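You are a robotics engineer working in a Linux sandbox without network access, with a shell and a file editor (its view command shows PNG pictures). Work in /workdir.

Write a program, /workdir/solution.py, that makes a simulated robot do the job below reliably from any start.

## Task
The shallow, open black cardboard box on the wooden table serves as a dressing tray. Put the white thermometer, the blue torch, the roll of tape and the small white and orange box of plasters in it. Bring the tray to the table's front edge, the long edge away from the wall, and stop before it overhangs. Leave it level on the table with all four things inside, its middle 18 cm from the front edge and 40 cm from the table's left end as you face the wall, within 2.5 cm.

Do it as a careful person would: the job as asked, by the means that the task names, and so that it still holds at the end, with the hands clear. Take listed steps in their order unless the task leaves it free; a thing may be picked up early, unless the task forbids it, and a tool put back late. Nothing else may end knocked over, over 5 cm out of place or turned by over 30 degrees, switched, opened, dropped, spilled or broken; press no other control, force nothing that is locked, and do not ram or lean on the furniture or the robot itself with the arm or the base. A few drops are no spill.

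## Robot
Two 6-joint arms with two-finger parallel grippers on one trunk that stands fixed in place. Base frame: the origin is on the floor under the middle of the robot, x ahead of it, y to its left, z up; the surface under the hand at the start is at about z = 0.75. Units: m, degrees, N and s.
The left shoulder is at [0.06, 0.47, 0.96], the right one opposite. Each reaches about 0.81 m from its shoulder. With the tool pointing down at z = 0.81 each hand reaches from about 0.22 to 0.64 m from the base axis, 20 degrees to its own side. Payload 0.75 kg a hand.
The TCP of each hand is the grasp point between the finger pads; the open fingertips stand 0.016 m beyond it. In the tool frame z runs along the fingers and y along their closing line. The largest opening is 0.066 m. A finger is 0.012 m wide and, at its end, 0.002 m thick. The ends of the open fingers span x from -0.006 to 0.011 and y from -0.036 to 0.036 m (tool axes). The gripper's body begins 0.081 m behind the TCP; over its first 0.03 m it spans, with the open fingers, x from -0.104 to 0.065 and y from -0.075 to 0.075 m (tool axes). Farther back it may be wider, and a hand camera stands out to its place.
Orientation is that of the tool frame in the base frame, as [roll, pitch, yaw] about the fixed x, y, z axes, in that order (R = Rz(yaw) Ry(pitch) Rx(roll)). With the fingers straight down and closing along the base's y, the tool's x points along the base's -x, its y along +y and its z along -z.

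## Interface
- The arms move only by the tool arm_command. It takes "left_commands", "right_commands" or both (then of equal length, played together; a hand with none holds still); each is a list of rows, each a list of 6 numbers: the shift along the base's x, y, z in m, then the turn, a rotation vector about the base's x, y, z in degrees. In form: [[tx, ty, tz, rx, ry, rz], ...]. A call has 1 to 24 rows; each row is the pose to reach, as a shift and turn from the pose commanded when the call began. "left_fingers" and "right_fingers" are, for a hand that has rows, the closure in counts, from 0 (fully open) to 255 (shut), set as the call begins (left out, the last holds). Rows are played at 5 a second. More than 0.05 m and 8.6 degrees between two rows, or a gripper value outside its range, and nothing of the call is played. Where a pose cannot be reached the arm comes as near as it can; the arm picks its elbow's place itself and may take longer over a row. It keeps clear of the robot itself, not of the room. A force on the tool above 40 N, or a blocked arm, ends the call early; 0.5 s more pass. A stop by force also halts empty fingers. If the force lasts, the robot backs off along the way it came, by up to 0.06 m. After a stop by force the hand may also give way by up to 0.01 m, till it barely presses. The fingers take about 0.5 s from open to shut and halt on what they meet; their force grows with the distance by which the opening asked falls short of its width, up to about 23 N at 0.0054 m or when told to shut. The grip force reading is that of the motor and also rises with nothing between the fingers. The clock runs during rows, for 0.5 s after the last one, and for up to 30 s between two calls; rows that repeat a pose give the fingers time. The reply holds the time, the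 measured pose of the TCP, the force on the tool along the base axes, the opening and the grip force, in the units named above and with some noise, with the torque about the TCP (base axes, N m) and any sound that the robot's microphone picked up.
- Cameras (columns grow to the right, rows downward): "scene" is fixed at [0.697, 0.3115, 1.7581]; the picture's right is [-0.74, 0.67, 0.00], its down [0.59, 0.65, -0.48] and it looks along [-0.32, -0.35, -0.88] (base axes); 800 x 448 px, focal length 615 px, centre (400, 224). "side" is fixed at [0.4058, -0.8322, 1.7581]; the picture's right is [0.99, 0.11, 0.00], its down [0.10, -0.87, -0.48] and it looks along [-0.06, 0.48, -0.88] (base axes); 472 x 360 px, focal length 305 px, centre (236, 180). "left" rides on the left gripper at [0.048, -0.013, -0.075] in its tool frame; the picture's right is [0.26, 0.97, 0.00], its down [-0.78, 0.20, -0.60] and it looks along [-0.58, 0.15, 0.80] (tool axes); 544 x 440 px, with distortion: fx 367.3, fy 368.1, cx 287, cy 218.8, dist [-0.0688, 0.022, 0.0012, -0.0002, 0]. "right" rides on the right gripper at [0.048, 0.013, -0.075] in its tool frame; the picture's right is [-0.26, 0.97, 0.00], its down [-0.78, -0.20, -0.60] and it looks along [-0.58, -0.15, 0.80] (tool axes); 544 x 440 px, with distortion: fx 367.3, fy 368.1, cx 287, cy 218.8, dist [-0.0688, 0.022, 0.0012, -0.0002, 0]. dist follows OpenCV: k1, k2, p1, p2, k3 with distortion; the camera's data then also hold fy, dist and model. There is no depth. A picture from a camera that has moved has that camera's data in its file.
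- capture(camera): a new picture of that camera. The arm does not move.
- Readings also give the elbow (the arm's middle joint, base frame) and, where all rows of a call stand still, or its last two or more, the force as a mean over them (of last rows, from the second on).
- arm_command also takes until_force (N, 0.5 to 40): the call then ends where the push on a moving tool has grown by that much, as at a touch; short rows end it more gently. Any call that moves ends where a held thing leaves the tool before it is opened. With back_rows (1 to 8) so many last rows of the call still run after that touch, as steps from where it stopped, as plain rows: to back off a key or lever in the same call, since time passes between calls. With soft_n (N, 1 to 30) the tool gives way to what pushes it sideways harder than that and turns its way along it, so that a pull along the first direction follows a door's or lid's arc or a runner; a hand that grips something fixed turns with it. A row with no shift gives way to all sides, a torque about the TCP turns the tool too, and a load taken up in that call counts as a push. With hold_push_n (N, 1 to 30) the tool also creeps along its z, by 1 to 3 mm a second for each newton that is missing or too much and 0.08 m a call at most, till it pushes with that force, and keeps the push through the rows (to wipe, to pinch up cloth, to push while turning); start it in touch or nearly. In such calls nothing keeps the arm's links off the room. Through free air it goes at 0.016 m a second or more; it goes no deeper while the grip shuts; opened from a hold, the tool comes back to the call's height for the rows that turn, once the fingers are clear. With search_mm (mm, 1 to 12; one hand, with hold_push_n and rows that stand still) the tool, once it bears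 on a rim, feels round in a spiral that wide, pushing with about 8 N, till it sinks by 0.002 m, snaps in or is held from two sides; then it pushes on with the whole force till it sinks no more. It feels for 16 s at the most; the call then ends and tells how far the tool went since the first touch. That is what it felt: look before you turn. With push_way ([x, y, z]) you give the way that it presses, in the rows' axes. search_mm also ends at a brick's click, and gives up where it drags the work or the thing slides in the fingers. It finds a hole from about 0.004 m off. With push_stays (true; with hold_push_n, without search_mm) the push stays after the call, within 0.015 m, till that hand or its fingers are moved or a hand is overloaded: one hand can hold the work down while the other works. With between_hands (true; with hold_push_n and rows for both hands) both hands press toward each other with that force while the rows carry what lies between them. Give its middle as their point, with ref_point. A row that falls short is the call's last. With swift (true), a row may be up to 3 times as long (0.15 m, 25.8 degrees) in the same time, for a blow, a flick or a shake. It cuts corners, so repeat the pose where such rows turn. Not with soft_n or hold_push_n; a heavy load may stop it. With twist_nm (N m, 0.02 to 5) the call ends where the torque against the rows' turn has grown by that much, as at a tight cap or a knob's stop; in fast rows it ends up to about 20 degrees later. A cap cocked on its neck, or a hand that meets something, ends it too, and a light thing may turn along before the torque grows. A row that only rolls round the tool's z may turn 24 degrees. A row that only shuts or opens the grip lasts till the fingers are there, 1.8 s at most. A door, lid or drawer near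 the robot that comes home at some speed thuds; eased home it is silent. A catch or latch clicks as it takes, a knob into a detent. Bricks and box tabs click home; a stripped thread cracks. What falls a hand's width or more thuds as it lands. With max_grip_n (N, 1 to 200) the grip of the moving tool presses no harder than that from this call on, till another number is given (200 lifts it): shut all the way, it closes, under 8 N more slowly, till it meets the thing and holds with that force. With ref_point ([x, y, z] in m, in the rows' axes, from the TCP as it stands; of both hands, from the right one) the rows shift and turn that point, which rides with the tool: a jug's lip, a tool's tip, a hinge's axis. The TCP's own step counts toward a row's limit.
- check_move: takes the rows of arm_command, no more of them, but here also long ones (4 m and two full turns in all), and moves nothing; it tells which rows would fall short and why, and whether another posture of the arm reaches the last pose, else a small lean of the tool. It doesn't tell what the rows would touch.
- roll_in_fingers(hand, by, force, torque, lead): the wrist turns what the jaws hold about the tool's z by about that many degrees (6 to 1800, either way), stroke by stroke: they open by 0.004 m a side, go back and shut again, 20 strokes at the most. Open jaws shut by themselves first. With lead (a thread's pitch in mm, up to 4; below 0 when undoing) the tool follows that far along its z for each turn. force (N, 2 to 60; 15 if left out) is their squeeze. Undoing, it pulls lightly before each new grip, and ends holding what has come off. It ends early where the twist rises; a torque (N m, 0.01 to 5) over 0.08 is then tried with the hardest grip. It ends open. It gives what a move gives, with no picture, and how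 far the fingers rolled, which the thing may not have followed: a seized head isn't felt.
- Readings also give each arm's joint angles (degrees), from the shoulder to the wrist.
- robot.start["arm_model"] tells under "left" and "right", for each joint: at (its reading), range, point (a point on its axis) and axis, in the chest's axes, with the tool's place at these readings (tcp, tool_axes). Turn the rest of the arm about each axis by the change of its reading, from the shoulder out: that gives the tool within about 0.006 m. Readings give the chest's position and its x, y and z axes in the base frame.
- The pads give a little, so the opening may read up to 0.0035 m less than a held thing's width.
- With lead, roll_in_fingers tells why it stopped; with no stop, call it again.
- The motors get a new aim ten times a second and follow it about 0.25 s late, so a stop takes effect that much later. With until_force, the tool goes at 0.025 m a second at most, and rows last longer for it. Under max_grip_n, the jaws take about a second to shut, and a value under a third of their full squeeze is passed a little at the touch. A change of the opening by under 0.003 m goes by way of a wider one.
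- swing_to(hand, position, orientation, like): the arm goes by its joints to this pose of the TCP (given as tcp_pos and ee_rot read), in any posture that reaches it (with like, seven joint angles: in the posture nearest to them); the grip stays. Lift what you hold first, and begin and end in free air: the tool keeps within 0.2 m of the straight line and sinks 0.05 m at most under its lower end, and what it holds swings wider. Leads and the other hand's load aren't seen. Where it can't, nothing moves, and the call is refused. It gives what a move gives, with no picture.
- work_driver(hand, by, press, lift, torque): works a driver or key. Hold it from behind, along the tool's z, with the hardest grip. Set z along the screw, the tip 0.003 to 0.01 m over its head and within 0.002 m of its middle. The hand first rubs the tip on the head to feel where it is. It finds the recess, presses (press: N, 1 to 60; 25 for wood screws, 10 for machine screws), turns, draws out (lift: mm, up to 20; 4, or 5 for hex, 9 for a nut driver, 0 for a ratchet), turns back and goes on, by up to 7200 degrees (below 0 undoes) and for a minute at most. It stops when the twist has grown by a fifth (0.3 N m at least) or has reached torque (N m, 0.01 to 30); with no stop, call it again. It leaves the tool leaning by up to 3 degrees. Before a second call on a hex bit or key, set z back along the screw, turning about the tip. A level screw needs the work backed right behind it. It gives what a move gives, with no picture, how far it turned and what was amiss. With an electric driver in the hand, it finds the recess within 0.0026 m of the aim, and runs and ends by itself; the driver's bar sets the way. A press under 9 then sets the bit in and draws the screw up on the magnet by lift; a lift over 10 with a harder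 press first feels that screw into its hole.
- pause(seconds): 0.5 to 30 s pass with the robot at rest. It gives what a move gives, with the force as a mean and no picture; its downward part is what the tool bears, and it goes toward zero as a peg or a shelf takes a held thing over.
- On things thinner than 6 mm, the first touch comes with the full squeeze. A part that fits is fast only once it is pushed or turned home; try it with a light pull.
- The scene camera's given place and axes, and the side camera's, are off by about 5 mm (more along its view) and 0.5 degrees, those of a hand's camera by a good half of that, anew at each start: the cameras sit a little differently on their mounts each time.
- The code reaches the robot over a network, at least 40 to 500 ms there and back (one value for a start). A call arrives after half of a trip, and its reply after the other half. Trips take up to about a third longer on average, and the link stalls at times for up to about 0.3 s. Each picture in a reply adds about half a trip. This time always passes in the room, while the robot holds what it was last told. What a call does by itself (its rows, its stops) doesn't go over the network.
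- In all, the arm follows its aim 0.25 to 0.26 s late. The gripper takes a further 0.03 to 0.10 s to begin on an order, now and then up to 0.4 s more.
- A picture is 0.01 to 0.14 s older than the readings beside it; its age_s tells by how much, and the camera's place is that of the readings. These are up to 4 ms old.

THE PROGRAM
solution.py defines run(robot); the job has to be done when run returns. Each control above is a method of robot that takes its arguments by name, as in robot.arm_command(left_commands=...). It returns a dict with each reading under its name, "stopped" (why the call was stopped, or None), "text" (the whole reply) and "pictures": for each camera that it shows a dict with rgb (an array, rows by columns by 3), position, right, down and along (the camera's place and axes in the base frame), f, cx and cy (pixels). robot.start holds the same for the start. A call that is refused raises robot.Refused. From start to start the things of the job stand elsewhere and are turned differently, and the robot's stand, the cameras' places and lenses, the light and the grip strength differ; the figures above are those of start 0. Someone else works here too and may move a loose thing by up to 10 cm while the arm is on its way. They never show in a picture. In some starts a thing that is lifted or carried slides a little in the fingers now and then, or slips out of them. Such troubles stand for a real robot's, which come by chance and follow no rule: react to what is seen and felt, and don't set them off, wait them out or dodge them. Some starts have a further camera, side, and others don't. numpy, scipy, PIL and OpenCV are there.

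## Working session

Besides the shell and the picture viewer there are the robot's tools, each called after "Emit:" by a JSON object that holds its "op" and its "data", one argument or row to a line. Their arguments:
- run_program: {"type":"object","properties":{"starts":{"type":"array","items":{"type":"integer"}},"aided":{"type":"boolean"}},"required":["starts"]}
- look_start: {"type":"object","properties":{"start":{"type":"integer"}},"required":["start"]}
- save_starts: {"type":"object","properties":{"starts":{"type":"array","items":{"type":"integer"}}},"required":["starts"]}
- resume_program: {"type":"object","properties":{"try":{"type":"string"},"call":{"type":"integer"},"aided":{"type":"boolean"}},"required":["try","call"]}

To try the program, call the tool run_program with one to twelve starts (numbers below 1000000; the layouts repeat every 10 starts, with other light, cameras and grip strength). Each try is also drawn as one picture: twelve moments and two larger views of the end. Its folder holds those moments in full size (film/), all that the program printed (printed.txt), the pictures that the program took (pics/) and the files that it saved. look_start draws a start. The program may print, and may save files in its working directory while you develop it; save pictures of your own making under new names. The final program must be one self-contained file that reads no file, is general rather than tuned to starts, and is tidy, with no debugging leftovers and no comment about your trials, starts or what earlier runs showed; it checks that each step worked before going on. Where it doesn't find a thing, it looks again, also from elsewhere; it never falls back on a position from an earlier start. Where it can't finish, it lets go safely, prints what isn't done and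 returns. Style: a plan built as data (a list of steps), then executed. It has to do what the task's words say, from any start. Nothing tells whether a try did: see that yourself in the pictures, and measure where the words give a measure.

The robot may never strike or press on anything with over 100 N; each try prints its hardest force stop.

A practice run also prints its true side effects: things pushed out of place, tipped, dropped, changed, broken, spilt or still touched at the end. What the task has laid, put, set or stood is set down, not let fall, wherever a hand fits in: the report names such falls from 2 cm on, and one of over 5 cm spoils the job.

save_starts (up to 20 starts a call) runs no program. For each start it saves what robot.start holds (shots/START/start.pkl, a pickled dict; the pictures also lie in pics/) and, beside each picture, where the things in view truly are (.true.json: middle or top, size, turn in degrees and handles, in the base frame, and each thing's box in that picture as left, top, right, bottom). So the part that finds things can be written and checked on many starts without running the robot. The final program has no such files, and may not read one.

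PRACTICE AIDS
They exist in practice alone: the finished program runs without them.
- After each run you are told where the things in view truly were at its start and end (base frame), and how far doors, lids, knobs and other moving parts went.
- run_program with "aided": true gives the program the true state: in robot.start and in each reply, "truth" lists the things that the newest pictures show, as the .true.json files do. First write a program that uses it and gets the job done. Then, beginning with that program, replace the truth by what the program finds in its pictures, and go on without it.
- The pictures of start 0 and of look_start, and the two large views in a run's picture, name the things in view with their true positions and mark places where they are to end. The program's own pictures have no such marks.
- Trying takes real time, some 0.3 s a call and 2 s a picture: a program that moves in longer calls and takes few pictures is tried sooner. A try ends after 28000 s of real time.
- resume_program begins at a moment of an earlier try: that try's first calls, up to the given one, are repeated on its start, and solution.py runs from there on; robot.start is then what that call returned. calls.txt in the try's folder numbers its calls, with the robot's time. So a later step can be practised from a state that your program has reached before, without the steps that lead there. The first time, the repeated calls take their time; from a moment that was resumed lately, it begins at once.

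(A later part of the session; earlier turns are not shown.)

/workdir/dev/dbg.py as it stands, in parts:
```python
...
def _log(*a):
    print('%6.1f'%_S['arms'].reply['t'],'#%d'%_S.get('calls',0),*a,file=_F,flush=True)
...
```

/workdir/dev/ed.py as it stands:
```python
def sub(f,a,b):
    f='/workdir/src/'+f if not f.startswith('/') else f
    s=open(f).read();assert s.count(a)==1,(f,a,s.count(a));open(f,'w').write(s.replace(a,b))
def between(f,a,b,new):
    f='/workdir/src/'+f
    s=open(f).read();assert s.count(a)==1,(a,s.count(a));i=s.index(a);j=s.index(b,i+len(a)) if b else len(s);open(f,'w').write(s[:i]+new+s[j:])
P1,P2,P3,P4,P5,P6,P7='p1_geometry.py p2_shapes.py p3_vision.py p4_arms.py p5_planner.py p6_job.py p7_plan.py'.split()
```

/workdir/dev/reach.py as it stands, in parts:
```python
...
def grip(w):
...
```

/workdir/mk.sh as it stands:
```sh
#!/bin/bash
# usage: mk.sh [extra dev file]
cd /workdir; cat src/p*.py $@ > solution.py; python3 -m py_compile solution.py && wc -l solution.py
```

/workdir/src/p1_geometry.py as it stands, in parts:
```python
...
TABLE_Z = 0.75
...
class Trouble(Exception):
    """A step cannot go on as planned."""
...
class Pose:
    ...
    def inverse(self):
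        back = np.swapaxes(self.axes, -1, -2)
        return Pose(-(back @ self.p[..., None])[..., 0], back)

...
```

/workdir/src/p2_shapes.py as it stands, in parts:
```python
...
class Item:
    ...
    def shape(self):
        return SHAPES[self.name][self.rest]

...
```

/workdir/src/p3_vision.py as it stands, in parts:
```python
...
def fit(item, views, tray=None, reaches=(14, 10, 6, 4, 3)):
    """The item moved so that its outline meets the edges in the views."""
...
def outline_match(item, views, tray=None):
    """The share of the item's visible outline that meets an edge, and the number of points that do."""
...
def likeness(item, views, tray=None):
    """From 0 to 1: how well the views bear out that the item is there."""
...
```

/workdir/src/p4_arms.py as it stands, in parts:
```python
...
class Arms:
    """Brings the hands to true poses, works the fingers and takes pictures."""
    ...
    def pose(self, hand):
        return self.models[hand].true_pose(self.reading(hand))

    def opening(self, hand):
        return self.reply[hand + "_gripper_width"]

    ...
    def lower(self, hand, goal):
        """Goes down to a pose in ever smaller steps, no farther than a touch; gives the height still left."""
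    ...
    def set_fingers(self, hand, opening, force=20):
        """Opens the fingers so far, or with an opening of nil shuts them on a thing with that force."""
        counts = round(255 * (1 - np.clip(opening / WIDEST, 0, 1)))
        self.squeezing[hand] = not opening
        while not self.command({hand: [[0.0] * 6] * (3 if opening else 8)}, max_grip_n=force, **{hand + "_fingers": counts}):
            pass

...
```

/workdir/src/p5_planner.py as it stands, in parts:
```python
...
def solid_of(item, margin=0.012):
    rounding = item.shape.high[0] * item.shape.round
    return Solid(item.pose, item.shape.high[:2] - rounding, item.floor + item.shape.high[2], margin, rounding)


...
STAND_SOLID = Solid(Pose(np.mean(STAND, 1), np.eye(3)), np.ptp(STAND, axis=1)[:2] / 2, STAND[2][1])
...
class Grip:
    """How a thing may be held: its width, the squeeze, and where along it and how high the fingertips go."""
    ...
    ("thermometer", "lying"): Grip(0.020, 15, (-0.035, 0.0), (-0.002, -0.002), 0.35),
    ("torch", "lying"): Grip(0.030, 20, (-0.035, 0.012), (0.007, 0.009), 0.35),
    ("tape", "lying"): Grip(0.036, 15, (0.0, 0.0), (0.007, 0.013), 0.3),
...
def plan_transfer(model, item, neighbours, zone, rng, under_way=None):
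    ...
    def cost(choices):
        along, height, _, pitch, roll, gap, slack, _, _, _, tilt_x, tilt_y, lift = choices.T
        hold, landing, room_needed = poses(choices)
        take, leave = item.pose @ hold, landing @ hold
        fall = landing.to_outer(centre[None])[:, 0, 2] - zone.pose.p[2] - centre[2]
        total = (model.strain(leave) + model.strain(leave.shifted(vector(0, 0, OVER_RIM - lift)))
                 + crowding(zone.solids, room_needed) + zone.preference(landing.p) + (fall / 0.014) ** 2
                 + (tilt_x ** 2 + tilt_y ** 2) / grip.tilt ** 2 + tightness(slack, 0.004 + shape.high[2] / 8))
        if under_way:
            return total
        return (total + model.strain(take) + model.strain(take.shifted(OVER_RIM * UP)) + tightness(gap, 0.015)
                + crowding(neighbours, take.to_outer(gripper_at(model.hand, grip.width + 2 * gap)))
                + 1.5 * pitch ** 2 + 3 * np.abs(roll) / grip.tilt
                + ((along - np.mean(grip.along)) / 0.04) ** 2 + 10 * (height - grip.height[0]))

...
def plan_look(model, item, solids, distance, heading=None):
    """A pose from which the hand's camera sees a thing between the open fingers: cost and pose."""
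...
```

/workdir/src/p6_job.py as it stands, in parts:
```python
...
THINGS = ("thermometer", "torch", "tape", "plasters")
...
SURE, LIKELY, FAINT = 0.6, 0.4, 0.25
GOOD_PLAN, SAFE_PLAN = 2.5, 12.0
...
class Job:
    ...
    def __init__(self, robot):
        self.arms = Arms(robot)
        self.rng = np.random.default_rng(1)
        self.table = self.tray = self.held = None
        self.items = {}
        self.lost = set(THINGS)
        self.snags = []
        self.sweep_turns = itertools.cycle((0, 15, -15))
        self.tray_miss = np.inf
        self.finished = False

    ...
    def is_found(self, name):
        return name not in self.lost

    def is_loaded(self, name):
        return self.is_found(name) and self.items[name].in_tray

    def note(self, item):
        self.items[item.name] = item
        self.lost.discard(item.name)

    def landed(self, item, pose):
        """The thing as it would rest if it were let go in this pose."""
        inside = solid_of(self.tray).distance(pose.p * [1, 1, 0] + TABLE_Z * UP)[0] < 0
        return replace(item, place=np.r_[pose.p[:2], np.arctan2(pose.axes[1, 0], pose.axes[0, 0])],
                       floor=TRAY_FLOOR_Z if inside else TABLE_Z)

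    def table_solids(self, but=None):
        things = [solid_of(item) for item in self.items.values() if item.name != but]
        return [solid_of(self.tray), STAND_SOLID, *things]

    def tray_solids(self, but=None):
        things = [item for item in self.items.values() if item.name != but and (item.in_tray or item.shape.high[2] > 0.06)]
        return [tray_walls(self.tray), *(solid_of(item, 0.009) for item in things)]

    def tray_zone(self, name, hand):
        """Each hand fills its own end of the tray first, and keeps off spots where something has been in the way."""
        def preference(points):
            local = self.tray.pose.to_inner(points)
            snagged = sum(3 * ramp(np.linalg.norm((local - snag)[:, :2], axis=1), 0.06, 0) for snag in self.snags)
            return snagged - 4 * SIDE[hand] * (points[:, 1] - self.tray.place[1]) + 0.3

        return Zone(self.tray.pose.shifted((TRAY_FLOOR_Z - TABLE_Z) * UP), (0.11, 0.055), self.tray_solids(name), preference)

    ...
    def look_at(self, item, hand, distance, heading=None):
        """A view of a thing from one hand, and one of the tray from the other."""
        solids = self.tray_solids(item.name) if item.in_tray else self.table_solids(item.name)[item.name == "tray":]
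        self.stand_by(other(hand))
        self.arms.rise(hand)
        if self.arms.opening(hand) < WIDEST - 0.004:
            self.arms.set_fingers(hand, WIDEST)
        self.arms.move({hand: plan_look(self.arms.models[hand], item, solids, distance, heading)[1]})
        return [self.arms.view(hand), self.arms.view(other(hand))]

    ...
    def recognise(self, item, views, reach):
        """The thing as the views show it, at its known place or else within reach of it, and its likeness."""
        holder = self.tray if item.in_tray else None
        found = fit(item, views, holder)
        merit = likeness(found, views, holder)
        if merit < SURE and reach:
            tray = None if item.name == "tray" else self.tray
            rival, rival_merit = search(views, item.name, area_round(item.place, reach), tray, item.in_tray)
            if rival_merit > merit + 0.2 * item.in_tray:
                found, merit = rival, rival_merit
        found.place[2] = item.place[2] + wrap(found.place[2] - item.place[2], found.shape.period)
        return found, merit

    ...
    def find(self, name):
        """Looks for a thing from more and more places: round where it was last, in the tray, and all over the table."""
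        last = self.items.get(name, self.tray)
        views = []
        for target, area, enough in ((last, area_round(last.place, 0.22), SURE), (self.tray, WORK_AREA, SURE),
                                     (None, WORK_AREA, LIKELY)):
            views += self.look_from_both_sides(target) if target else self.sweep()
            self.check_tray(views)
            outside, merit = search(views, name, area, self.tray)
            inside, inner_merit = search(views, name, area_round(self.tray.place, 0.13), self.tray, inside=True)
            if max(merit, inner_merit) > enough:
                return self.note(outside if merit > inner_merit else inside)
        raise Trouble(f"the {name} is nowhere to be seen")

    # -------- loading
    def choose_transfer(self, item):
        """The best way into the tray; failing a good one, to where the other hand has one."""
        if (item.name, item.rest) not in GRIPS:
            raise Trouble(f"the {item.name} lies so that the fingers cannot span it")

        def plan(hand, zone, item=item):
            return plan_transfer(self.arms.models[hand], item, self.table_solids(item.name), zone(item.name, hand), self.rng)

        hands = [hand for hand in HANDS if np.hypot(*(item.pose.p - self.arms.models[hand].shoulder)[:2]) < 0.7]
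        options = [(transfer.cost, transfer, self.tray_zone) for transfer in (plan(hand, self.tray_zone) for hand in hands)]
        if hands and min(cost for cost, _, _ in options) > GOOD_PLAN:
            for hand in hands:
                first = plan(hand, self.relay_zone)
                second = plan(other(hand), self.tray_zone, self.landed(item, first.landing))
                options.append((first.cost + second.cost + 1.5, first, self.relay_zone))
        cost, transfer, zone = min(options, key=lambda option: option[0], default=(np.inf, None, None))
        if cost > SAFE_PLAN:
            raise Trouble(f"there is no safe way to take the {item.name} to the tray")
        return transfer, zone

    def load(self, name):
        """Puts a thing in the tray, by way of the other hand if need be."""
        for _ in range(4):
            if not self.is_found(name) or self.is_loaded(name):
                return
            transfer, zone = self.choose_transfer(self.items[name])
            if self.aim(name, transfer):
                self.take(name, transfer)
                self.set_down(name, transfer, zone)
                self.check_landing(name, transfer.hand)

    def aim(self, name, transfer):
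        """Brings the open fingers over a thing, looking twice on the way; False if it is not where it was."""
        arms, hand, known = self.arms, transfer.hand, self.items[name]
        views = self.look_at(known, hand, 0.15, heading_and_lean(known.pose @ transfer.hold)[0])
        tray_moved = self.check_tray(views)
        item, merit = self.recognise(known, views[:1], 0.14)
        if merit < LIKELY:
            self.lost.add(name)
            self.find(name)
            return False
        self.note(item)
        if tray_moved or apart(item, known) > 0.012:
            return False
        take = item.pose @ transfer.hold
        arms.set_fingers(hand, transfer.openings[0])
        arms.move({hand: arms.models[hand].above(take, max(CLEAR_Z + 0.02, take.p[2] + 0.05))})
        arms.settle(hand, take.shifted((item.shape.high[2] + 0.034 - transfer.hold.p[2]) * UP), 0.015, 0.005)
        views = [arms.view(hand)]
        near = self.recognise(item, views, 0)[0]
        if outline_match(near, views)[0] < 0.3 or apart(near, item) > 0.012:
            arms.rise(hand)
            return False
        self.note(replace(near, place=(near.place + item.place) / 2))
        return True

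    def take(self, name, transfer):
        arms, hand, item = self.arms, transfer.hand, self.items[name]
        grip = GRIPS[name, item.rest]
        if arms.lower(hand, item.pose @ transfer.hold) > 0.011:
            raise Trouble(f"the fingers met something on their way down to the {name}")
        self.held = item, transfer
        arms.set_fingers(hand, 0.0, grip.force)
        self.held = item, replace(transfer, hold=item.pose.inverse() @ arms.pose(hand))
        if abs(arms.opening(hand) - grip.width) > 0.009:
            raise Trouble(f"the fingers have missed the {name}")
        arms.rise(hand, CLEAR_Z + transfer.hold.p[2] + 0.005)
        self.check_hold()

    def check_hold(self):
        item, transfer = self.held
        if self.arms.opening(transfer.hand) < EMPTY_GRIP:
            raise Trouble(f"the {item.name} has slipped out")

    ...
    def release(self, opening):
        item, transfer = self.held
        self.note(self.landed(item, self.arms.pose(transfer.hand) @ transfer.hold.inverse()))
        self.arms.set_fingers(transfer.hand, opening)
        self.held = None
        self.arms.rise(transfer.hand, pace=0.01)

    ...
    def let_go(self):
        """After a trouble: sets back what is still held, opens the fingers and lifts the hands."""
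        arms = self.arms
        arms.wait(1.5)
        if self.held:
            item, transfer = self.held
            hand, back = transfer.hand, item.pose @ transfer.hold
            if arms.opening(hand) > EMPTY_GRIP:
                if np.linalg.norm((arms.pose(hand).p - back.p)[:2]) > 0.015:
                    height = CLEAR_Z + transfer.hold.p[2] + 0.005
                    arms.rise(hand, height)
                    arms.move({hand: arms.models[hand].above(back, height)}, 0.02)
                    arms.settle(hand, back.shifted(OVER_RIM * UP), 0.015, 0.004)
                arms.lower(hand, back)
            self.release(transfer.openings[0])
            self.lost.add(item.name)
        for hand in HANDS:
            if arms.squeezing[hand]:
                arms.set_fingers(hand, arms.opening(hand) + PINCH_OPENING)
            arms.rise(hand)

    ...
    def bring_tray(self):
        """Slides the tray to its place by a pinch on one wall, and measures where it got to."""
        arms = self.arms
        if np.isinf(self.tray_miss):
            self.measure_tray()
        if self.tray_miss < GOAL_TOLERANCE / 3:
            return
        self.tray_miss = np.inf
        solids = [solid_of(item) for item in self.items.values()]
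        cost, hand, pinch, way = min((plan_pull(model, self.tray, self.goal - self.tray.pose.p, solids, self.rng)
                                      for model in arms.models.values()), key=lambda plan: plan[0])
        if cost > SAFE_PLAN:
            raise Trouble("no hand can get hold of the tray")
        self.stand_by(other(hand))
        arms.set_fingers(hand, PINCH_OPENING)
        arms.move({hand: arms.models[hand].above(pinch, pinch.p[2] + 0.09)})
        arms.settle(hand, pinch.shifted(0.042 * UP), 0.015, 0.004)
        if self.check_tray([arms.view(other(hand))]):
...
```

```bash
cd /workdir/dev; python3 - <<'EOF'
from ed import *
between(P5,'    ("torch", "lying"): Grip','}','''    ("torch", "lying"): Grip(0.030, 20, (-0.035, 0.012), (0.004, 0.007), 0.35),
    ("tape", "lying"): Grip(0.036, 15, (0.0, 0.0), (0.004, 0.010), 0.3),
    ("tape", "on edge"): Grip(0.036, 15, (0.0, 0.0), (0.004, 0.007), 0.3),
    ("plasters", "standing"): Grip(0.024, 15, (-0.012, 0.012), (0.045, 0.072), 0.04),
    ("plasters", "on edge"): Grip(0.024, 15, (-0.02, 0.02), (0.015, 0.04), 0.04),
''')
sub(P5,"+ ((along - np.mean(grip.along)) / 0.04) ** 2 + 10 * (height - grip.height[0]))","+ ((along - np.mean(grip.along)) / 0.04) ** 2 + (4 * (height - grip.height[0]) / shape.high[2]) ** 2)")
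EOF
cat t5.py; (python3 t5.py 0 14 > /tmp/a.txt &  python3 t5.py 14 28 > /tmp/b.txt; wait); cat /tmp/a.txt /tmp/b.txt
```

```text
from t4 import *
def layout(k):
    g=np.random.default_rng(k);J=fake(k%10);front=g.choice([.15,.2,.25,.25]);J.table.place[0]=front+.35
    J.tray.place[:2]=front+g.uniform(.27,.345),g.uniform(-.06,.1)
    J.items={}
    for n,ys in zip(THINGS,((-.36,-.1),(.07,.35),(-.36,-.04),(-.13,.1))):
        while 1:
            it=Item(n,list(SHAPES[n])[0],np.array([front+g.uniform(.025,.25),g.uniform(*ys),g.uniform(-3.14,3.14)]))
            P=it.pose.to_outer(it.shape.edge)*[1,1,0]+[0,0,.751]
            if min(s.distance(P).min() for s in [solid_of(J.tray)]+[solid_of(i) for i in J.items.values()])>.012 and P[:,0].min()>max(.195,front-.01): break
        J.items[n]=it
    return J
def quiet(J,order):
    todo=list(order);k=0;o=[];fails=0
    while todo and fails<4:
        n=todo.pop(0)
        try:
            t,z=J.choose_transfer(J.items[n]);Z=z(n,t.hand);it=J.items[n]
            fall=(t.landing.to_outer(np.array([[0,0,it.shape.high[2]/2]]))[0,2]-it.shape.high[2]/2-Z.pose.p[2])*1e3
            o.append('%s%s%s%.1f/%.0f'%(n[:2],t.hand[0].upper(),'>' if z==J.relay_zone else ':',t.cost,fall))
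            J.items[n]=landed(it,t.landing,Z.pose.p[2])
            if z==J.relay_zone: todo.insert(0,n)
        except Trouble as e: o.append(n[:2]+'XX');todo.append(n);fails+=1
    return o,todo
if __name__=='__main__':
  for k in range(*map(int,sys.argv[1:])):
    t0=time.time();J=layout(k);o,todo=quiet(J,ORDER)
    c=min(plan_pull(m,J.tray,J.goal-J.tray.pose.p,[solid_of(i) for i in J.items.values()],J.rng)[0] for m in J.arms.models.values())
    print(k,(J.tray.place[:2]*1e3).round(),*o,'pull%.1f'%c,'FAIL' if todo else '','t%.0f'%(time.time()-t0),flush=True)Traceback (most recent call last):
  File "/workdir/dev/t5.py", line 27, in <module>
    t0=time.time();J=layout(k);o,todo=quiet(J,ORDER)
                                      ~~~~~^^^^^^^^^
  File "/workdir/dev/t5.py", line 21, in quiet
    J.items[n]=landed(it,t.landing,Z.pose.p[2])
               ^^^^^^
NameError: name 'landed' is not defined
Traceback (most recent call last):
  File "/workdir/dev/t5.py", line 27, in <module>
    t0=time.time();J=layout(k);o,todo=quiet(J,ORDER)
                                      ~~~~~^^^^^^^^^
  File "/workdir/dev/t5.py", line 21, in quiet
    J.items[n]=landed(it,t.landing,Z.pose.p[2])
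               ^^^^^^
NameError: name 'landed' is not defined
```

```bash
cd /workdir/dev; sed -i 's/landed(it,t.landing,Z.pose.p\[2\])/J.landed(it,t.landing)/' t5.py t4.py; sed -i "s#'%s%s%s%.1f/%.0f'%(n\[:2\],t.hand\[0\].upper(),'>' if z==J.relay_zone else ':',t.cost,fall)#'%s%s%s%.1f/%.0f/h%.0f'%(n[:2],t.hand[0].upper(),'>' if z==J.relay_zone else ':',t.cost,fall,t.choice[1]*1e3)#" t5.py; (python3 t5.py 0 14 > /tmp/a.txt &  python3 t5.py 14 28 > /tmp/b.txt; wait); cat /tmp/a.txt /tmp/b.txt
```

```text
0 [540. -53.] thR:0.7/5/h-2 toL:3.9/16/h7 taR:1.3/5/h6 plR:2.3/10/h70 pull0.2  t9
1 [541. -37.] thR:0.9/4/h-2 toL:3.7/15/h7 taR:2.4/7/h9 plR:2.6/9/h72 pull0.2  t13
2 [542.  70.] thR>1.7/2/h-2 thL:0.8/3/h-2 toL:3.1/15/h5 taR>0.1/0/h4 taL:2.0/2/h8 plR:1.7/4/h61 pull0.5  t21
3 [538.  68.] thR>0.1/2/h-2 thL:0.6/5/h-2 toL:1.9/9/h7 taR>0.1/0/h4 taL:1.4/7/h7 plR:1.4/5/h59 pull0.6  t14
4 [558.  96.] thR>0.1/2/h-2 thL:0.9/5/h-2 toL:2.1/5/h5 taL:2.7/12/h4 plL:1.6/2/h52 pull0.4  t15
5 [581.  22.] thR>0.4/2/h-2 thL:3.4/13/h-2 toL:4.1/10/h7 taR>0.1/0/h4 taL:4.7/17/h6 plR:1.5/5/h58 pull0.9  t30
6 [496.  -1.] thR:0.9/6/h-2 toL:1.5/7/h7 taR:1.6/7/h8 plR:2.0/8/h66 pull-0.1  t7
7 [587.  64.] thR>0.8/2/h-2 thL:2.2/7/h-2 toL:4.1/8/h6 taR>0.4/2/h4 taL:2.3/4/h7 plL:2.1/3/h63 pull0.7  t16
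8 [594.  -9.] thR:5.8/21/h-2 toL:5.2/19/h5 taR:5.6/17/h5 plL:2.6/8/h69 pull0.9  t16
9 [492.  37.] thR:1.2/7/h-2 toL:0.7/5/h6 taR:2.2/9/h6 plL:2.2/9/h54 pull-0.3  t6
10 [536.  73.] thR>0.2/2/h-2 thL:0.9/4/h-2 toL:3.2/4/h6 taR>0.1/0/h4 taL:0.8/2/h6 plL:1.5/8/h63 pull0.2  t17
11 [457.  36.] thR:0.7/3/h-2 toL:1.1/2/h6 taR:1.9/10/h4 plL:1.5/3/h59 pull0.6  t8
12 [591. -30.] thR:3.4/15/h-2 toL:7.5/23/h7 taR:4.3/14/h6 plR:1.9/6/h64 pull0.5  t17
13 [584.  70.] thR>0.9/3/h-2 thL:2.0/10/h-2 toL:3.3/10/h5 taR>0.4/1/h5 taL:2.2/6/h7 plR:2.4/9/h68 pull0.7  t20
14 [447.  52.] thR:0.7/3/h-2 toL:0.3/1/h6 taR:1.3/5/h6 plL:1.2/2/h53 pull-0.2  t7
15 [581.  -5.] thR:3.9/16/h-2 toL:4.1/13/h5 taR:5.7/15/h7 plR:4.7/9/h72 pull0.7  t20
16 [552. -45.] thR:1.3/6/h-2 toL:4.1/15/h7 taR:2.3/14/h7 plR:2.2/6/h66 pull0.2  t8
17 [532.  29.] thR:2.8/14/h-2 toL:1.4/2/h6 taL:2.7/9/h5 plR:2.0/3/h65 pull-0.0  t14
18 [574. -15.] thR:3.4/14/h-2 toL:5.3/18/h5 taR:4.5/17/h4 plR:1.6/5/h59 pull0.6  t20
19 [589. -16.] thR:4.4/21/h-2 toL:5.6/20/h6 taR:4.1/18/h6 plR:2.0/7/h64 pull0.3  t18
20 [555. -41.] thR:1.4/8/h-2 toL>0.1/0/h4 toR:2.9/8/h5 taR:3.8/4/h8 plR:2.6/5/h65 pull0.4  t22
21 [515.  54.] thR>0.0/1/h-2 thL:0.4/3/h-2 toL:1.9/3/h5 taR>0.0/0/h4 taL:1.2/4/h6 plR:1.0/3/h58 pull-0.1  t14
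22 [535. -46.] thR:0.9/5/h-2 toL:3.7/10/h7 taR:1.6/5/h4 plR:0.9/4/h58 pull0.0  t8
23 [468. -39.] thR:4.5/4/h-2 toL:1.3/7/h7 taR:0.2/1/h5 plR:1.0/1/h53 pull0.3  t10
24 [500.  32.] thR:2.0/10/h-2 toL:0.9/0/h5 taR:2.2/9/h8 plR:2.0/7/h65 pull0.2  t6
25 [520. -25.] thR:0.8/4/h-2 toL:2.4/11/h6 taR:1.2/5/h7 plL:1.8/7/h57 pull-0.1  t7
26 [538. -49.] thR:1.0/7/h-2 toL>0.1/0/h4 toR:2.0/6/h5 taR:1.2/6/h5 plL:1.6/5/h62 pull0.5  t11
27 [444. -41.] thR:0.3/1/h-2 toL:0.9/1/h5 taR:0.4/1/h6 plL:1.3/5/h60 pull-0.2  t7
```

```bash
cd /workdir/dev; python3 - <<'EOF'
from ed import *
sub(P6,"""        self.snags = []
""","""        self.retakes = dict.fromkeys(THINGS, 0)
        self.snags = []
""")
sub(P6,"""        return self.is_found(name) and self.items[name].in_tray
""","""        \"\"\"A thing that has fallen into the tray is still to be taken up and set down properly.\"\"\"
        return self.is_found(name) and self.items[name].in_tray and not self.retakes[name]
""")
sub(P6,"""    def tray_zone(self""","""    def solids_round(self, item):
        if item is self.tray:
            return [solid_of(thing) for thing in self.items.values()] + [STAND_SOLID]
        return self.tray_solids(item.name) if item.in_tray else self.table_solids(item.name)

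    def holder_of(self, item):
        return self.tray if item.in_tray else None

    def tray_zone(self""")
sub(P6,"""        solids = self.tray_solids(item.name) if item.in_tray else self.table_solids(item.name)[item.name == "tray":]
""","")
sub(P6,"plan_look(self.arms.models[hand], item, solids, distance, heading)","plan_look(self.arms.models[hand], item, self.solids_round(item), distance, heading)")
sub(P6,"""        holder = self.tray if item.in_tray else None
        found = fit(item, views, holder)
        merit = likeness(found, views, holder)
""","""        found = fit(item, views, self.holder_of(item))
        merit = likeness(found, views, self.holder_of(item))
""")
sub(P6,"""        raise Trouble(f"the {name} is nowhere to be seen")
""","""        if not last.in_tray:
            raise Trouble(f"the {name} is nowhere to be seen")
        print(f"The {name} fell over the tray and is not on the table, but it does not show clearly in the tray.")
        self.note(inside if inner_merit > FAINT else last)
        self.retakes[name] = 0
""")
sub(P6,"item, self.table_solids(item.name), zone(item.name, hand), self.rng)","item, self.solids_round(item), zone(item.name, hand), self.rng)")
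sub(P6,"if hands and min(cost for cost, _, _ in options) > GOOD_PLAN:","if hands and not item.in_tray and min(cost for cost, _, _ in options) > GOOD_PLAN:")
sub(P6,"""            transfer, zone = self.choose_transfer(self.items[name])
""","""            self.retakes[name] -= self.items[name].in_tray
            transfer, zone = self.choose_transfer(self.items[name])
""")
sub(P6,"if outline_match(near, views)[0] < 0.3 or","if outline_match(near, views, self.holder_of(near))[0] < 0.3 or")
sub(P6,"""        self.check_hold()
        self.release(transfer.openings[1])
""","""        self.check_hold()
        self.release(transfer.openings[1])
        self.retakes[name] = 0
""")
sub(P6,"""                arms.lower(hand, back)
""","""                arms.lower(hand, back)
            else:
                self.retakes[item.name] = 3
""")
sub(P6,"""        solids = [solid_of(item) for item in self.items.values()]
        cost,""","""        solids = self.solids_round(self.tray)
        cost,""")
EOF
cat > fault.py <<'EOF'


# test-only: opens the fingers on purpose to imitate a slip
_FAULT={}
_move0=Arms.move
def _fault_move(arms,goals,*a,**k):
    r=_move0(arms,goals,*a,**k);job=_S.get('job')
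    if job and job.held and not _FAULT.get('done'):
        it,t=job.held
        if 'name' not in _FAULT:
            key=int(round(_R['start']['left_tcp_pos'][0]*1e4))
            _FAULT['name'],_FAULT['where']=FAULTS[key%len(FAULTS)];_log('FAULT plan',_FAULT)
        e=arms.pose(t.hand)@t.hold.inverse();over=job.landed(it,e).in_tray;h=e.p[2]-TABLE_Z
        if it.name==_FAULT['name'] and arms.squeezing[t.hand] and {'lift':h>.1 and not over,'over':over and h>.1,'in':over and h<.075}[_FAULT['where']]:
            _FAULT['done']=True;_log('FAULT drop at %.0f'%(h*1e3))
            arms.set_fingers(t.hand,arms.opening(t.hand)+.008);arms.set_fingers(t.hand,0.0);raise Trouble('test slip')
    return r
Arms.move=_fault_move
EOF
echo "FAULTS=[('plasters','in'),('torch','over'),('tape','over'),('thermometer','over'),('plasters','over')]" > f1.py; cd ..; ./mk.sh dev/dbg.py dev/fault.py dev/f1.py
```

```text
1519 solution.py
```

Emit:
{"op": "run_program", "data": {
  "starts": [32,33,34,35,36,37],
  "aided": true
}}

```text
start 32: the program ran to its end; ended at 489 s after 328 calls; force stops 0; side effects: thermometer was dropped, not set down; digital thermometer was let fall 15 cm into its place; picture: runs/013_start32/film.png
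truly, at the start (base frame, m): digital thermometer middle [0.325, -0.171, 0.755], turned 47.0 degrees; shoe box top [0.568, -0.042, 0.754], turned -90.0 degrees; pocket torch middle [0.337, 0.243, 0.767], turned -111.0 degrees; plaster tape roll middle [0.453, -0.098, 0.762], turned -149.0 degrees; box of fabric plasters middle [0.282, -0.061, 0.802], turned -92.0 degrees; black shoe box middle [0.568, -0.042, 0.792], turned -90.0 degrees; table front strip top [0.372, -0.25, 0.75], turned -90.0 degrees; thermometer button middle [0.288, -0.21, 0.762], slid to -0.0 (shut 0.0, open 0.001); torch switch middle [0.336, 0.241, 0.784], slid to 0.0 (shut 0.0, open 0.008); long wrapped bandage middle [0.566, -0.266, 0.762]
truly, at the end (base frame, m): digital thermometer middle [0.426, -0.11, 0.759], turned 1.0 degrees; shoe box top [0.423, -0.046, 0.754], turned -92.0 degrees; pocket torch middle [0.435, 0.0, 0.771], turned 123.0 degrees; plaster tape roll middle [0.409, -0.065, 0.766], turned -133.0 degrees; box of fabric plasters middle [0.425, -0.138, 0.806], turned -179.0 degrees; black shoe box middle [0.423, -0.046, 0.792], turned -92.0 degrees; table front strip top [0.372, -0.25, 0.75], turned -90.0 degrees; thermometer button middle [0.372, -0.111, 0.766], slid to -0.0 (shut 0.0, open 0.001); torch switch middle [0.434, 0.003, 0.788], slid to 0.0 (shut 0.0, open 0.008); long wrapped bandage middle [0.566, -0.266, 0.762]
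truly, parts that move: thermometer button slides from 0 (shut) to 1 (open) mm: -0 at the start, -0 to -0 on the way, -0 at the end; torch switch slides from 0 (shut) to 8 (open) mm: 0 at the start, 0 to 0 on the way, 0 at the end; clear case lid turns from 0 (shut) to 95 (open) degrees: -0 at the start, -0 to -0 on the way, -0 at the end; red latch turns from 0 (shut) to 70 (open) degrees: 0 at the start, 0 to 0 on the way, 0 at the end; first-aid box lid turns from 0 (shut) to 90 (open) degrees: -0 at the start, -0 to -0 on the way, -0 at the end; red carry handle turns from 0 (shut) to 90 (open) degrees: -0 at the start, -0 to -0 on the way, -0 at the end
put the thermometer in the tray: test slip
Done: all four things are in the tray, and the tray is at its place.

start 33: the program ran to its end; ended at 681 s after 406 calls; force stops 0; side effects: none; picture: runs/013_start33/film.png
truly, at the start (base frame, m): digital thermometer middle [0.363, -0.321, 0.755], turned 71.0 degrees; shoe box top [0.518, -0.009, 0.754], turned -90.0 degrees; pocket torch middle [0.365, 0.244, 0.767], turned -86.0 degrees; plaster tape roll middle [0.399, -0.089, 0.762], turned 48.0 degrees; box of fabric plasters middle [0.268, 0.045, 0.802], turned -29.0 degrees; black shoe box middle [0.518, -0.009, 0.792], turned -90.0 degrees; table front strip top [0.322, -0.25, 0.75], turned -90.0 degrees; torch switch middle [0.365, 0.241, 0.784], slid to 0.0 (shut 0.0, open 0.008); long wrapped bandage middle [0.516, -0.266, 0.762]; thermometer button middle [0.345, -0.371, 0.762], slid to -0.0 (shut 0.0, open 0.001); red latch middle [0.71, -0.113, 0.848], turned to 0.0 degrees (shut 0.0, open 70.0); torn foil wrapper middle [0.612, -0.319, 0.753]; paper scrap middle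 [0.578, -0.383, 0.754]; torn paper sleeve middle [0.641, -0.286, 0.754]; long gauze roll middle [0.668, 0.09, 0.763]
truly, at the end (base frame, m): digital thermometer middle [0.366, -0.113, 0.759], turned -133.0 degrees; shoe box top [0.371, -0.049, 0.754], turned -90.0 degrees; pocket torch middle [0.364, -0.004, 0.771], turned -90.0 degrees; plaster tape roll middle [0.413, -0.104, 0.772], turned 75.0 degrees; box of fabric plasters middle [0.408, 0.027, 0.806], turned -63.0 degrees; black shoe box middle [0.371, -0.049, 0.792], turned -90.0 degrees; table front strip top [0.322, -0.25, 0.75], turned -90.0 degrees; long wrapped bandage middle [0.516, -0.266, 0.762]; thermometer button middle [0.403, -0.074, 0.766], slid to -0.0 (shut 0.0, open 0.001); torch switch middle [0.365, -0.006, 0.788], slid to -0.0 (shut 0.0, open 0.008)
truly, parts that move: torch switch slides from 0 (shut) to 8 (open) mm: 0 at the start, 0 to 0 on the way, -0 at the end; thermometer button slides from 0 (shut) to 1 (open) mm: -0 at the start, -0 to -0 on the way, -0 at the end; red latch turns from 0 (shut) to 70 (open) degrees: 0 at the start, 0 to 0 on the way, 0 at the end; clear case lid turns from 0 (shut) to 95 (open) degrees: -0 at the start, -0 to -0 on the way, -0 at the end; first-aid box lid turns from 0 (shut) to 90 (open) degrees: -0 at the start, -0 to -0 on the way, -0 at the end; red carry handle turns from 0 (shut) to 90 (open) degrees: -0 at the start, -0 to -0 on the way, -0 at the end
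put the plasters in the tray: test slip
put the plasters in the tray: the plasters met something on its way down
Done: all four things are in the tray, and the tray is at its place.

start 34: the program ran to its end; ended at 500 s after 291 calls; force stops 0; side effects: torch was dropped, not set down; pocket torch was let fall 14 cm into its place; picture: runs/013_start34/film.png
truly, at the start (base frame, m): digital thermometer middle [0.365, -0.126, 0.755], turned -11.0 degrees; shoe box top [0.52, 0.006, 0.754], turned -90.0 degrees; pocket torch middle [0.478, 0.215, 0.767], turned 59.0 degrees; plaster tape roll middle [0.484, -0.325, 0.762], turned 111.0 degrees; box of fabric plasters middle [0.289, -0.033, 0.802], turned -163.0 degrees; black shoe box middle [0.52, 0.006, 0.792], turned -90.0 degrees; table front strip top [0.372, -0.25, 0.75], turned -90.0 degrees; thermometer button middle [0.313, -0.116, 0.762], slid to -0.0 (shut 0.0, open 0.001); torch switch middle [0.479, 0.217, 0.784], slid to 0.0 (shut 0.0, open 0.008); long wrapped bandage middle [0.566, -0.266, 0.762]
truly, at the end (base frame, m): digital thermometer middle [0.429, -0.103, 0.759], turned -124.0 degrees; shoe box top [0.425, -0.047, 0.754], turned -90.0 degrees; pocket torch middle [0.428, 0.006, 0.771], turned 84.0 degrees; plaster tape roll middle [0.399, -0.086, 0.766], turned 1.0 degrees; box of fabric plasters middle [0.455, -0.123, 0.806], turned -122.0 degrees; black shoe box middle [0.425, -0.047, 0.792], turned -90.0 degrees; table front strip top [0.372, -0.25, 0.75], turned -90.0 degrees; long wrapped bandage middle [0.566, -0.266, 0.762]; torch switch middle [0.428, 0.008, 0.788], slid to -0.0 (shut 0.0, open 0.008)
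truly, parts that move: thermometer button slides from 0 (shut) to 1 (open) mm: -0 at the start, -0 to -0 on the way, -0 at the end; torch switch slides from 0 (shut) to 8 (open) mm: 0 at the start, 0 to 0 on the way, -0 at the end; clear case lid turns from 0 (shut) to 95 (open) degrees: -0 at the start, -0 to -0 on the way, -0 at the end; red latch turns from 0 (shut) to 70 (open) degrees: 0 at the start, 0 to 0 on the way, 0 at the end; first-aid box lid turns from 0 (shut) to 90 (open) degrees: -0 at the start, -0 to -0 on the way, -0 at the end; red carry handle turns from 0 (shut) to 90 (open) degrees: -0 at the start, -0 to -0 on the way, -0 at the end
put the torch in the tray: test slip
Done: all four things are in the tray, and the tray is at its place.

start 35: the program ran to its end; ended at 584 s after 388 calls; force stops 0; side effects: thermometer was dropped, not set down; digital thermometer was let fall 14 cm into its place; picture: runs/013_start35/film.png
truly, at the start (base frame, m): digital thermometer middle [0.279, -0.281, 0.755], turned 131.0 degrees; shoe box top [0.489, 0.065, 0.754], turned -90.0 degrees; pocket torch middle [0.32, 0.071, 0.767], turned 17.0 degrees; plaster tape roll middle [0.388, -0.193, 0.762], turned 130.0 degrees; box of fabric plasters middle [0.406, -0.116, 0.802], turned -94.0 degrees; black shoe box middle [0.489, 0.065, 0.792], turned -90.0 degrees; table front strip top [0.322, -0.25, 0.75], turned -90.0 degrees; torch switch middle [0.322, 0.071, 0.784], slid to 0.0 (shut 0.0, open 0.008); thermometer button middle [0.315, -0.321, 0.762], slid to -0.0 (shut 0.0, open 0.001); long wrapped bandage middle [0.516, -0.266, 0.762]
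truly, at the end (base frame, m): digital thermometer middle [0.362, 0.016, 0.759], turned 135.0 degrees; shoe box top [0.375, -0.049, 0.754], turned -90.0 degrees; pocket torch middle [0.373, -0.058, 0.771], turned 131.0 degrees; plaster tape roll middle [0.385, 0.044, 0.766], turned 134.0 degrees; box of fabric plasters middle [0.347, -0.121, 0.806], turned -140.0 degrees; black shoe box middle [0.375, -0.049, 0.792], turned -90.0 degrees; table front strip top [0.322, -0.25, 0.75], turned -90.0 degrees; torch switch middle [0.371, -0.057, 0.788], slid to -0.0 (shut 0.0, open 0.008); long wrapped bandage middle [0.516, -0.266, 0.762]
truly, parts that move: torch switch slides from 0 (shut) to 8 (open) mm: 0 at the start, 0 to 0 on the way, -0 at the end; thermometer button slides from 0 (shut) to 1 (open) mm: -0 at the start, -0 to -0 on the way, -0 at the end; red latch turns from 0 (shut) to 70 (open) degrees: 0 at the start, 0 to 0 on the way, 0 at the end; clear case lid turns from 0 (shut) to 95 (open) degrees: -0 at the start, -0 to -0 on the way, -0 at the end; first-aid box lid turns from 0 (shut) to 90 (open) degrees: -0 at the start, -0 to -0 on the way, -0 at the end; red carry handle turns from 0 (shut) to 90 (open) degrees: -0 at the start, -0 to -0 on the way, -0 at the end
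put the thermometer in the tray: test slip
Done: all four things are in the tray, and the tray is at its place.

start 36: the program ran to its end; ended at 471 s after 330 calls; force stops 0; side effects: torch was dropped, not set down; pocket torch was let fall 13 cm into its place; picture: runs/013_start36/film.png
truly, at the start (base frame, m): digital thermometer middle [0.275, -0.286, 0.755], turned -74.0 degrees; shoe box top [0.532, 0.069, 0.754], turned -90.0 degrees; pocket torch middle [0.398, 0.334, 0.767], turned -49.0 degrees; plaster tape roll middle [0.342, -0.053, 0.762], turned -62.0 degrees; box of fabric plasters middle [0.39, 0.101, 0.802], turned -37.0 degrees; black shoe box middle [0.532, 0.069, 0.792], turned -90.0 degrees; table front strip top [0.322, -0.15, 0.75], turned -90.0 degrees; long wrapped bandage middle [0.516, -0.166, 0.762]; torch switch middle [0.399, 0.332, 0.784], slid to 0.0 (shut 0.0, open 0.008); torn foil wrapper middle [0.612, -0.219, 0.753]; paper scrap middle [0.578, -0.283, 0.754]; torn paper sleeve middle [0.641, -0.186, 0.754]; red latch middle [0.71, -0.013, 0.848], turned to 0.0 degrees (shut 0.0, open 70.0); clear case lid middle [0.559, -0.398, 0.778], turned to -0.0 degrees (shut 0.0, open 95.0); iodine swab sachet middle [0.57, -0.381, 0.758]; clear plastic case middle [0.559, -0.398, 0.761], turned -118.0 degrees
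truly, at the end (base frame, m): digital thermometer middle [0.363, 0.1, 0.759], turned -86.0 degrees; shoe box top [0.374, 0.053, 0.754], turned -90.0 degrees; pocket torch middle [0.425, 0.109, 0.771], turned -89.0 degrees; plaster tape roll middle [0.33, 0.093, 0.766], turned 146.0 degrees; box of fabric plasters middle [0.357, 0.018, 0.806], turned -21.0 degrees; black shoe box middle [0.374, 0.053, 0.792], turned -90.0 degrees; table front strip top [0.322, -0.15, 0.75], turned -90.0 degrees; torch switch middle [0.442, 0.106, 0.77], slid to -0.0 (shut 0.0, open 0.008); long wrapped bandage middle [0.516, -0.166, 0.762]; clear case lid middle [0.559, -0.398, 0.778], turned to -0.0 degrees (shut 0.0, open 95.0)
truly, parts that move: torch switch slides from 0 (shut) to 8 (open) mm: 0 at the start, 0 to 0 on the way, -0 at the end; red latch turns from 0 (shut) to 70 (open) degrees: 0 at the start, 0 to 0 on the way, 0 at the end; clear case lid turns from 0 (shut) to 95 (open) degrees: -0 at the start, -0 to -0 on the way, -0 at the end; thermometer button slides from 0 (shut) to 1 (open) mm: -0 at the start, -0 to -0 on the way, -0 at the end; first-aid box lid turns from 0 (shut) to 90 (open) degrees: -0 at the start, -0 to -0 on the way, -0 at the end; red carry handle turns from 0 (shut) to 90 (open) degrees: -0 at the start, -0 to -0 on the way, -0 at the end; carton flap turns from 0 (shut) to 88 (open) degrees: -0 at the start, -0 to -0 on the way, -0 at the end
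put the torch in the tray: test slip
put the torch in the tray: there is no safe way to take the torch to the tray
put the torch in the tray: there is no safe way to take the torch to the tray
put the torch in the tray: there is no safe way to take the torch to the tray
Done: all four things are in the tray, and the tray is at its place.

start 37: the program ran to its end; ended at 644 s after 396 calls; force stops 0; side effects: torch was dropped, not set down; pocket torch was let fall 12 cm into its place; picture: runs/013_start37/film.png
truly, at the start (base frame, m): digital thermometer middle [0.344, -0.143, 0.755], turned 177.0 degrees; shoe box top [0.516, 0.09, 0.754], turned -90.0 degrees; pocket torch middle [0.296, 0.142, 0.767], turned -17.0 degrees; plaster tape roll middle [0.442, -0.259, 0.762], turned 144.0 degrees; box of fabric plasters middle [0.313, 0.026, 0.802], turned 34.0 degrees; black shoe box middle [0.516, 0.09, 0.792], turned -90.0 degrees; table front strip top [0.322, -0.25, 0.75], turned -90.0 degrees; torch switch middle [0.299, 0.141, 0.784], slid to 0.0 (shut 0.0, open 0.008); thermometer button middle [0.398, -0.146, 0.762], slid to -0.0 (shut 0.0, open 0.001); long wrapped bandage middle [0.516, -0.266, 0.762]; long gauze roll middle [0.668, 0.09, 0.763]; short gauze roll middle [0.702, 0.042, 0.764]
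truly, at the end (base frame, m): digital thermometer middle [0.366, 0.002, 0.759], turned -93.0 degrees; shoe box top [0.373, -0.049, 0.754], turned -90.0 degrees; pocket torch middle [0.401, 0.005, 0.771], turned -93.0 degrees; plaster tape roll middle [0.334, 0.008, 0.766], turned -114.0 degrees; box of fabric plasters middle [0.357, -0.087, 0.806], turned 168.0 degrees; black shoe box middle [0.373, -0.049, 0.792], turned -90.0 degrees; table front strip top [0.322, -0.25, 0.75], turned -90.0 degrees; long wrapped bandage middle [0.516, -0.266, 0.762]; torch switch middle [0.402, 0.002, 0.788], slid to 0.0 (shut 0.0, open 0.008)
truly, parts that move: torch switch slides from 0 (shut) to 8 (open) mm: 0 at the start, 0 to 0 on the way, 0 at the end; thermometer button slides from 0 (shut) to 1 (open) mm: -0 at the start, -0 to -0 on the way, -0 at the end; red latch turns from 0 (shut) to 70 (open) degrees: 0 at the start, 0 to 0 on the way, 0 at the end; clear case lid turns from 0 (shut) to 95 (open) degrees: -0 at the start, -0 to -0 on the way, -0 at the end; first-aid box lid turns from 0 (shut) to 90 (open) degrees: -0 at the start, -0 to -0 on the way, -0 at the end; red carry handle turns from 0 (shut) to 90 (open) degrees: -0 at the start, -0 to -0 on the way, -0 at the end
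put the torch in the tray: test slip
Done: all four things are in the tray, and the tray is at its place.
```

```bash
cd /workdir; ls; ls runs 2>/dev/null | tail; wc -l src/*.py; cat mk.sh
```

```text
__pycache__
camerr.py
col.py
dev
m0.png
m1.png
mk.sh
mont.py
pics
runs
shots
solution.py
src
src_v1
start0
tr.py
z.py
012_start28
012_start29
012_start30
012_start31
013_start32
013_start33
013_start34
013_start35
013_start36
013_start37
  218 src/p1_geometry.py
  152 src/p2_shapes.py
  306 src/p3_vision.py
  115 src/p4_arms.py
  185 src/p5_planner.py
  398 src/p6_job.py
   50 src/p7_plan.py
 1424 total
#!/bin/bash
# usage: mk.sh [extra dev file]
cd /workdir; cat src/p*.py $@ > solution.py; python3 -m py_compile solution.py && wc -l solution.py
```

```bash
cd /workdir; python3 dev/summ.py '013_*' | cut -c1-260 | head -200
```

```text
Traceback (most recent call last):
  File "/workdir/dev/summ.py", line 11, in <module>
    m=re.search(r'plan (\w)\w+ (\w)\w+ c([\d.-]+).* (\w+)/',l[:l.index('(')]);o.append(f'{m[4][:3]}{m[1].upper()}{"r" if m[2]=="r" else ""}{m[3]}')
                                                               ~~~~~~~^^^^^
ValueError: substring not found
```

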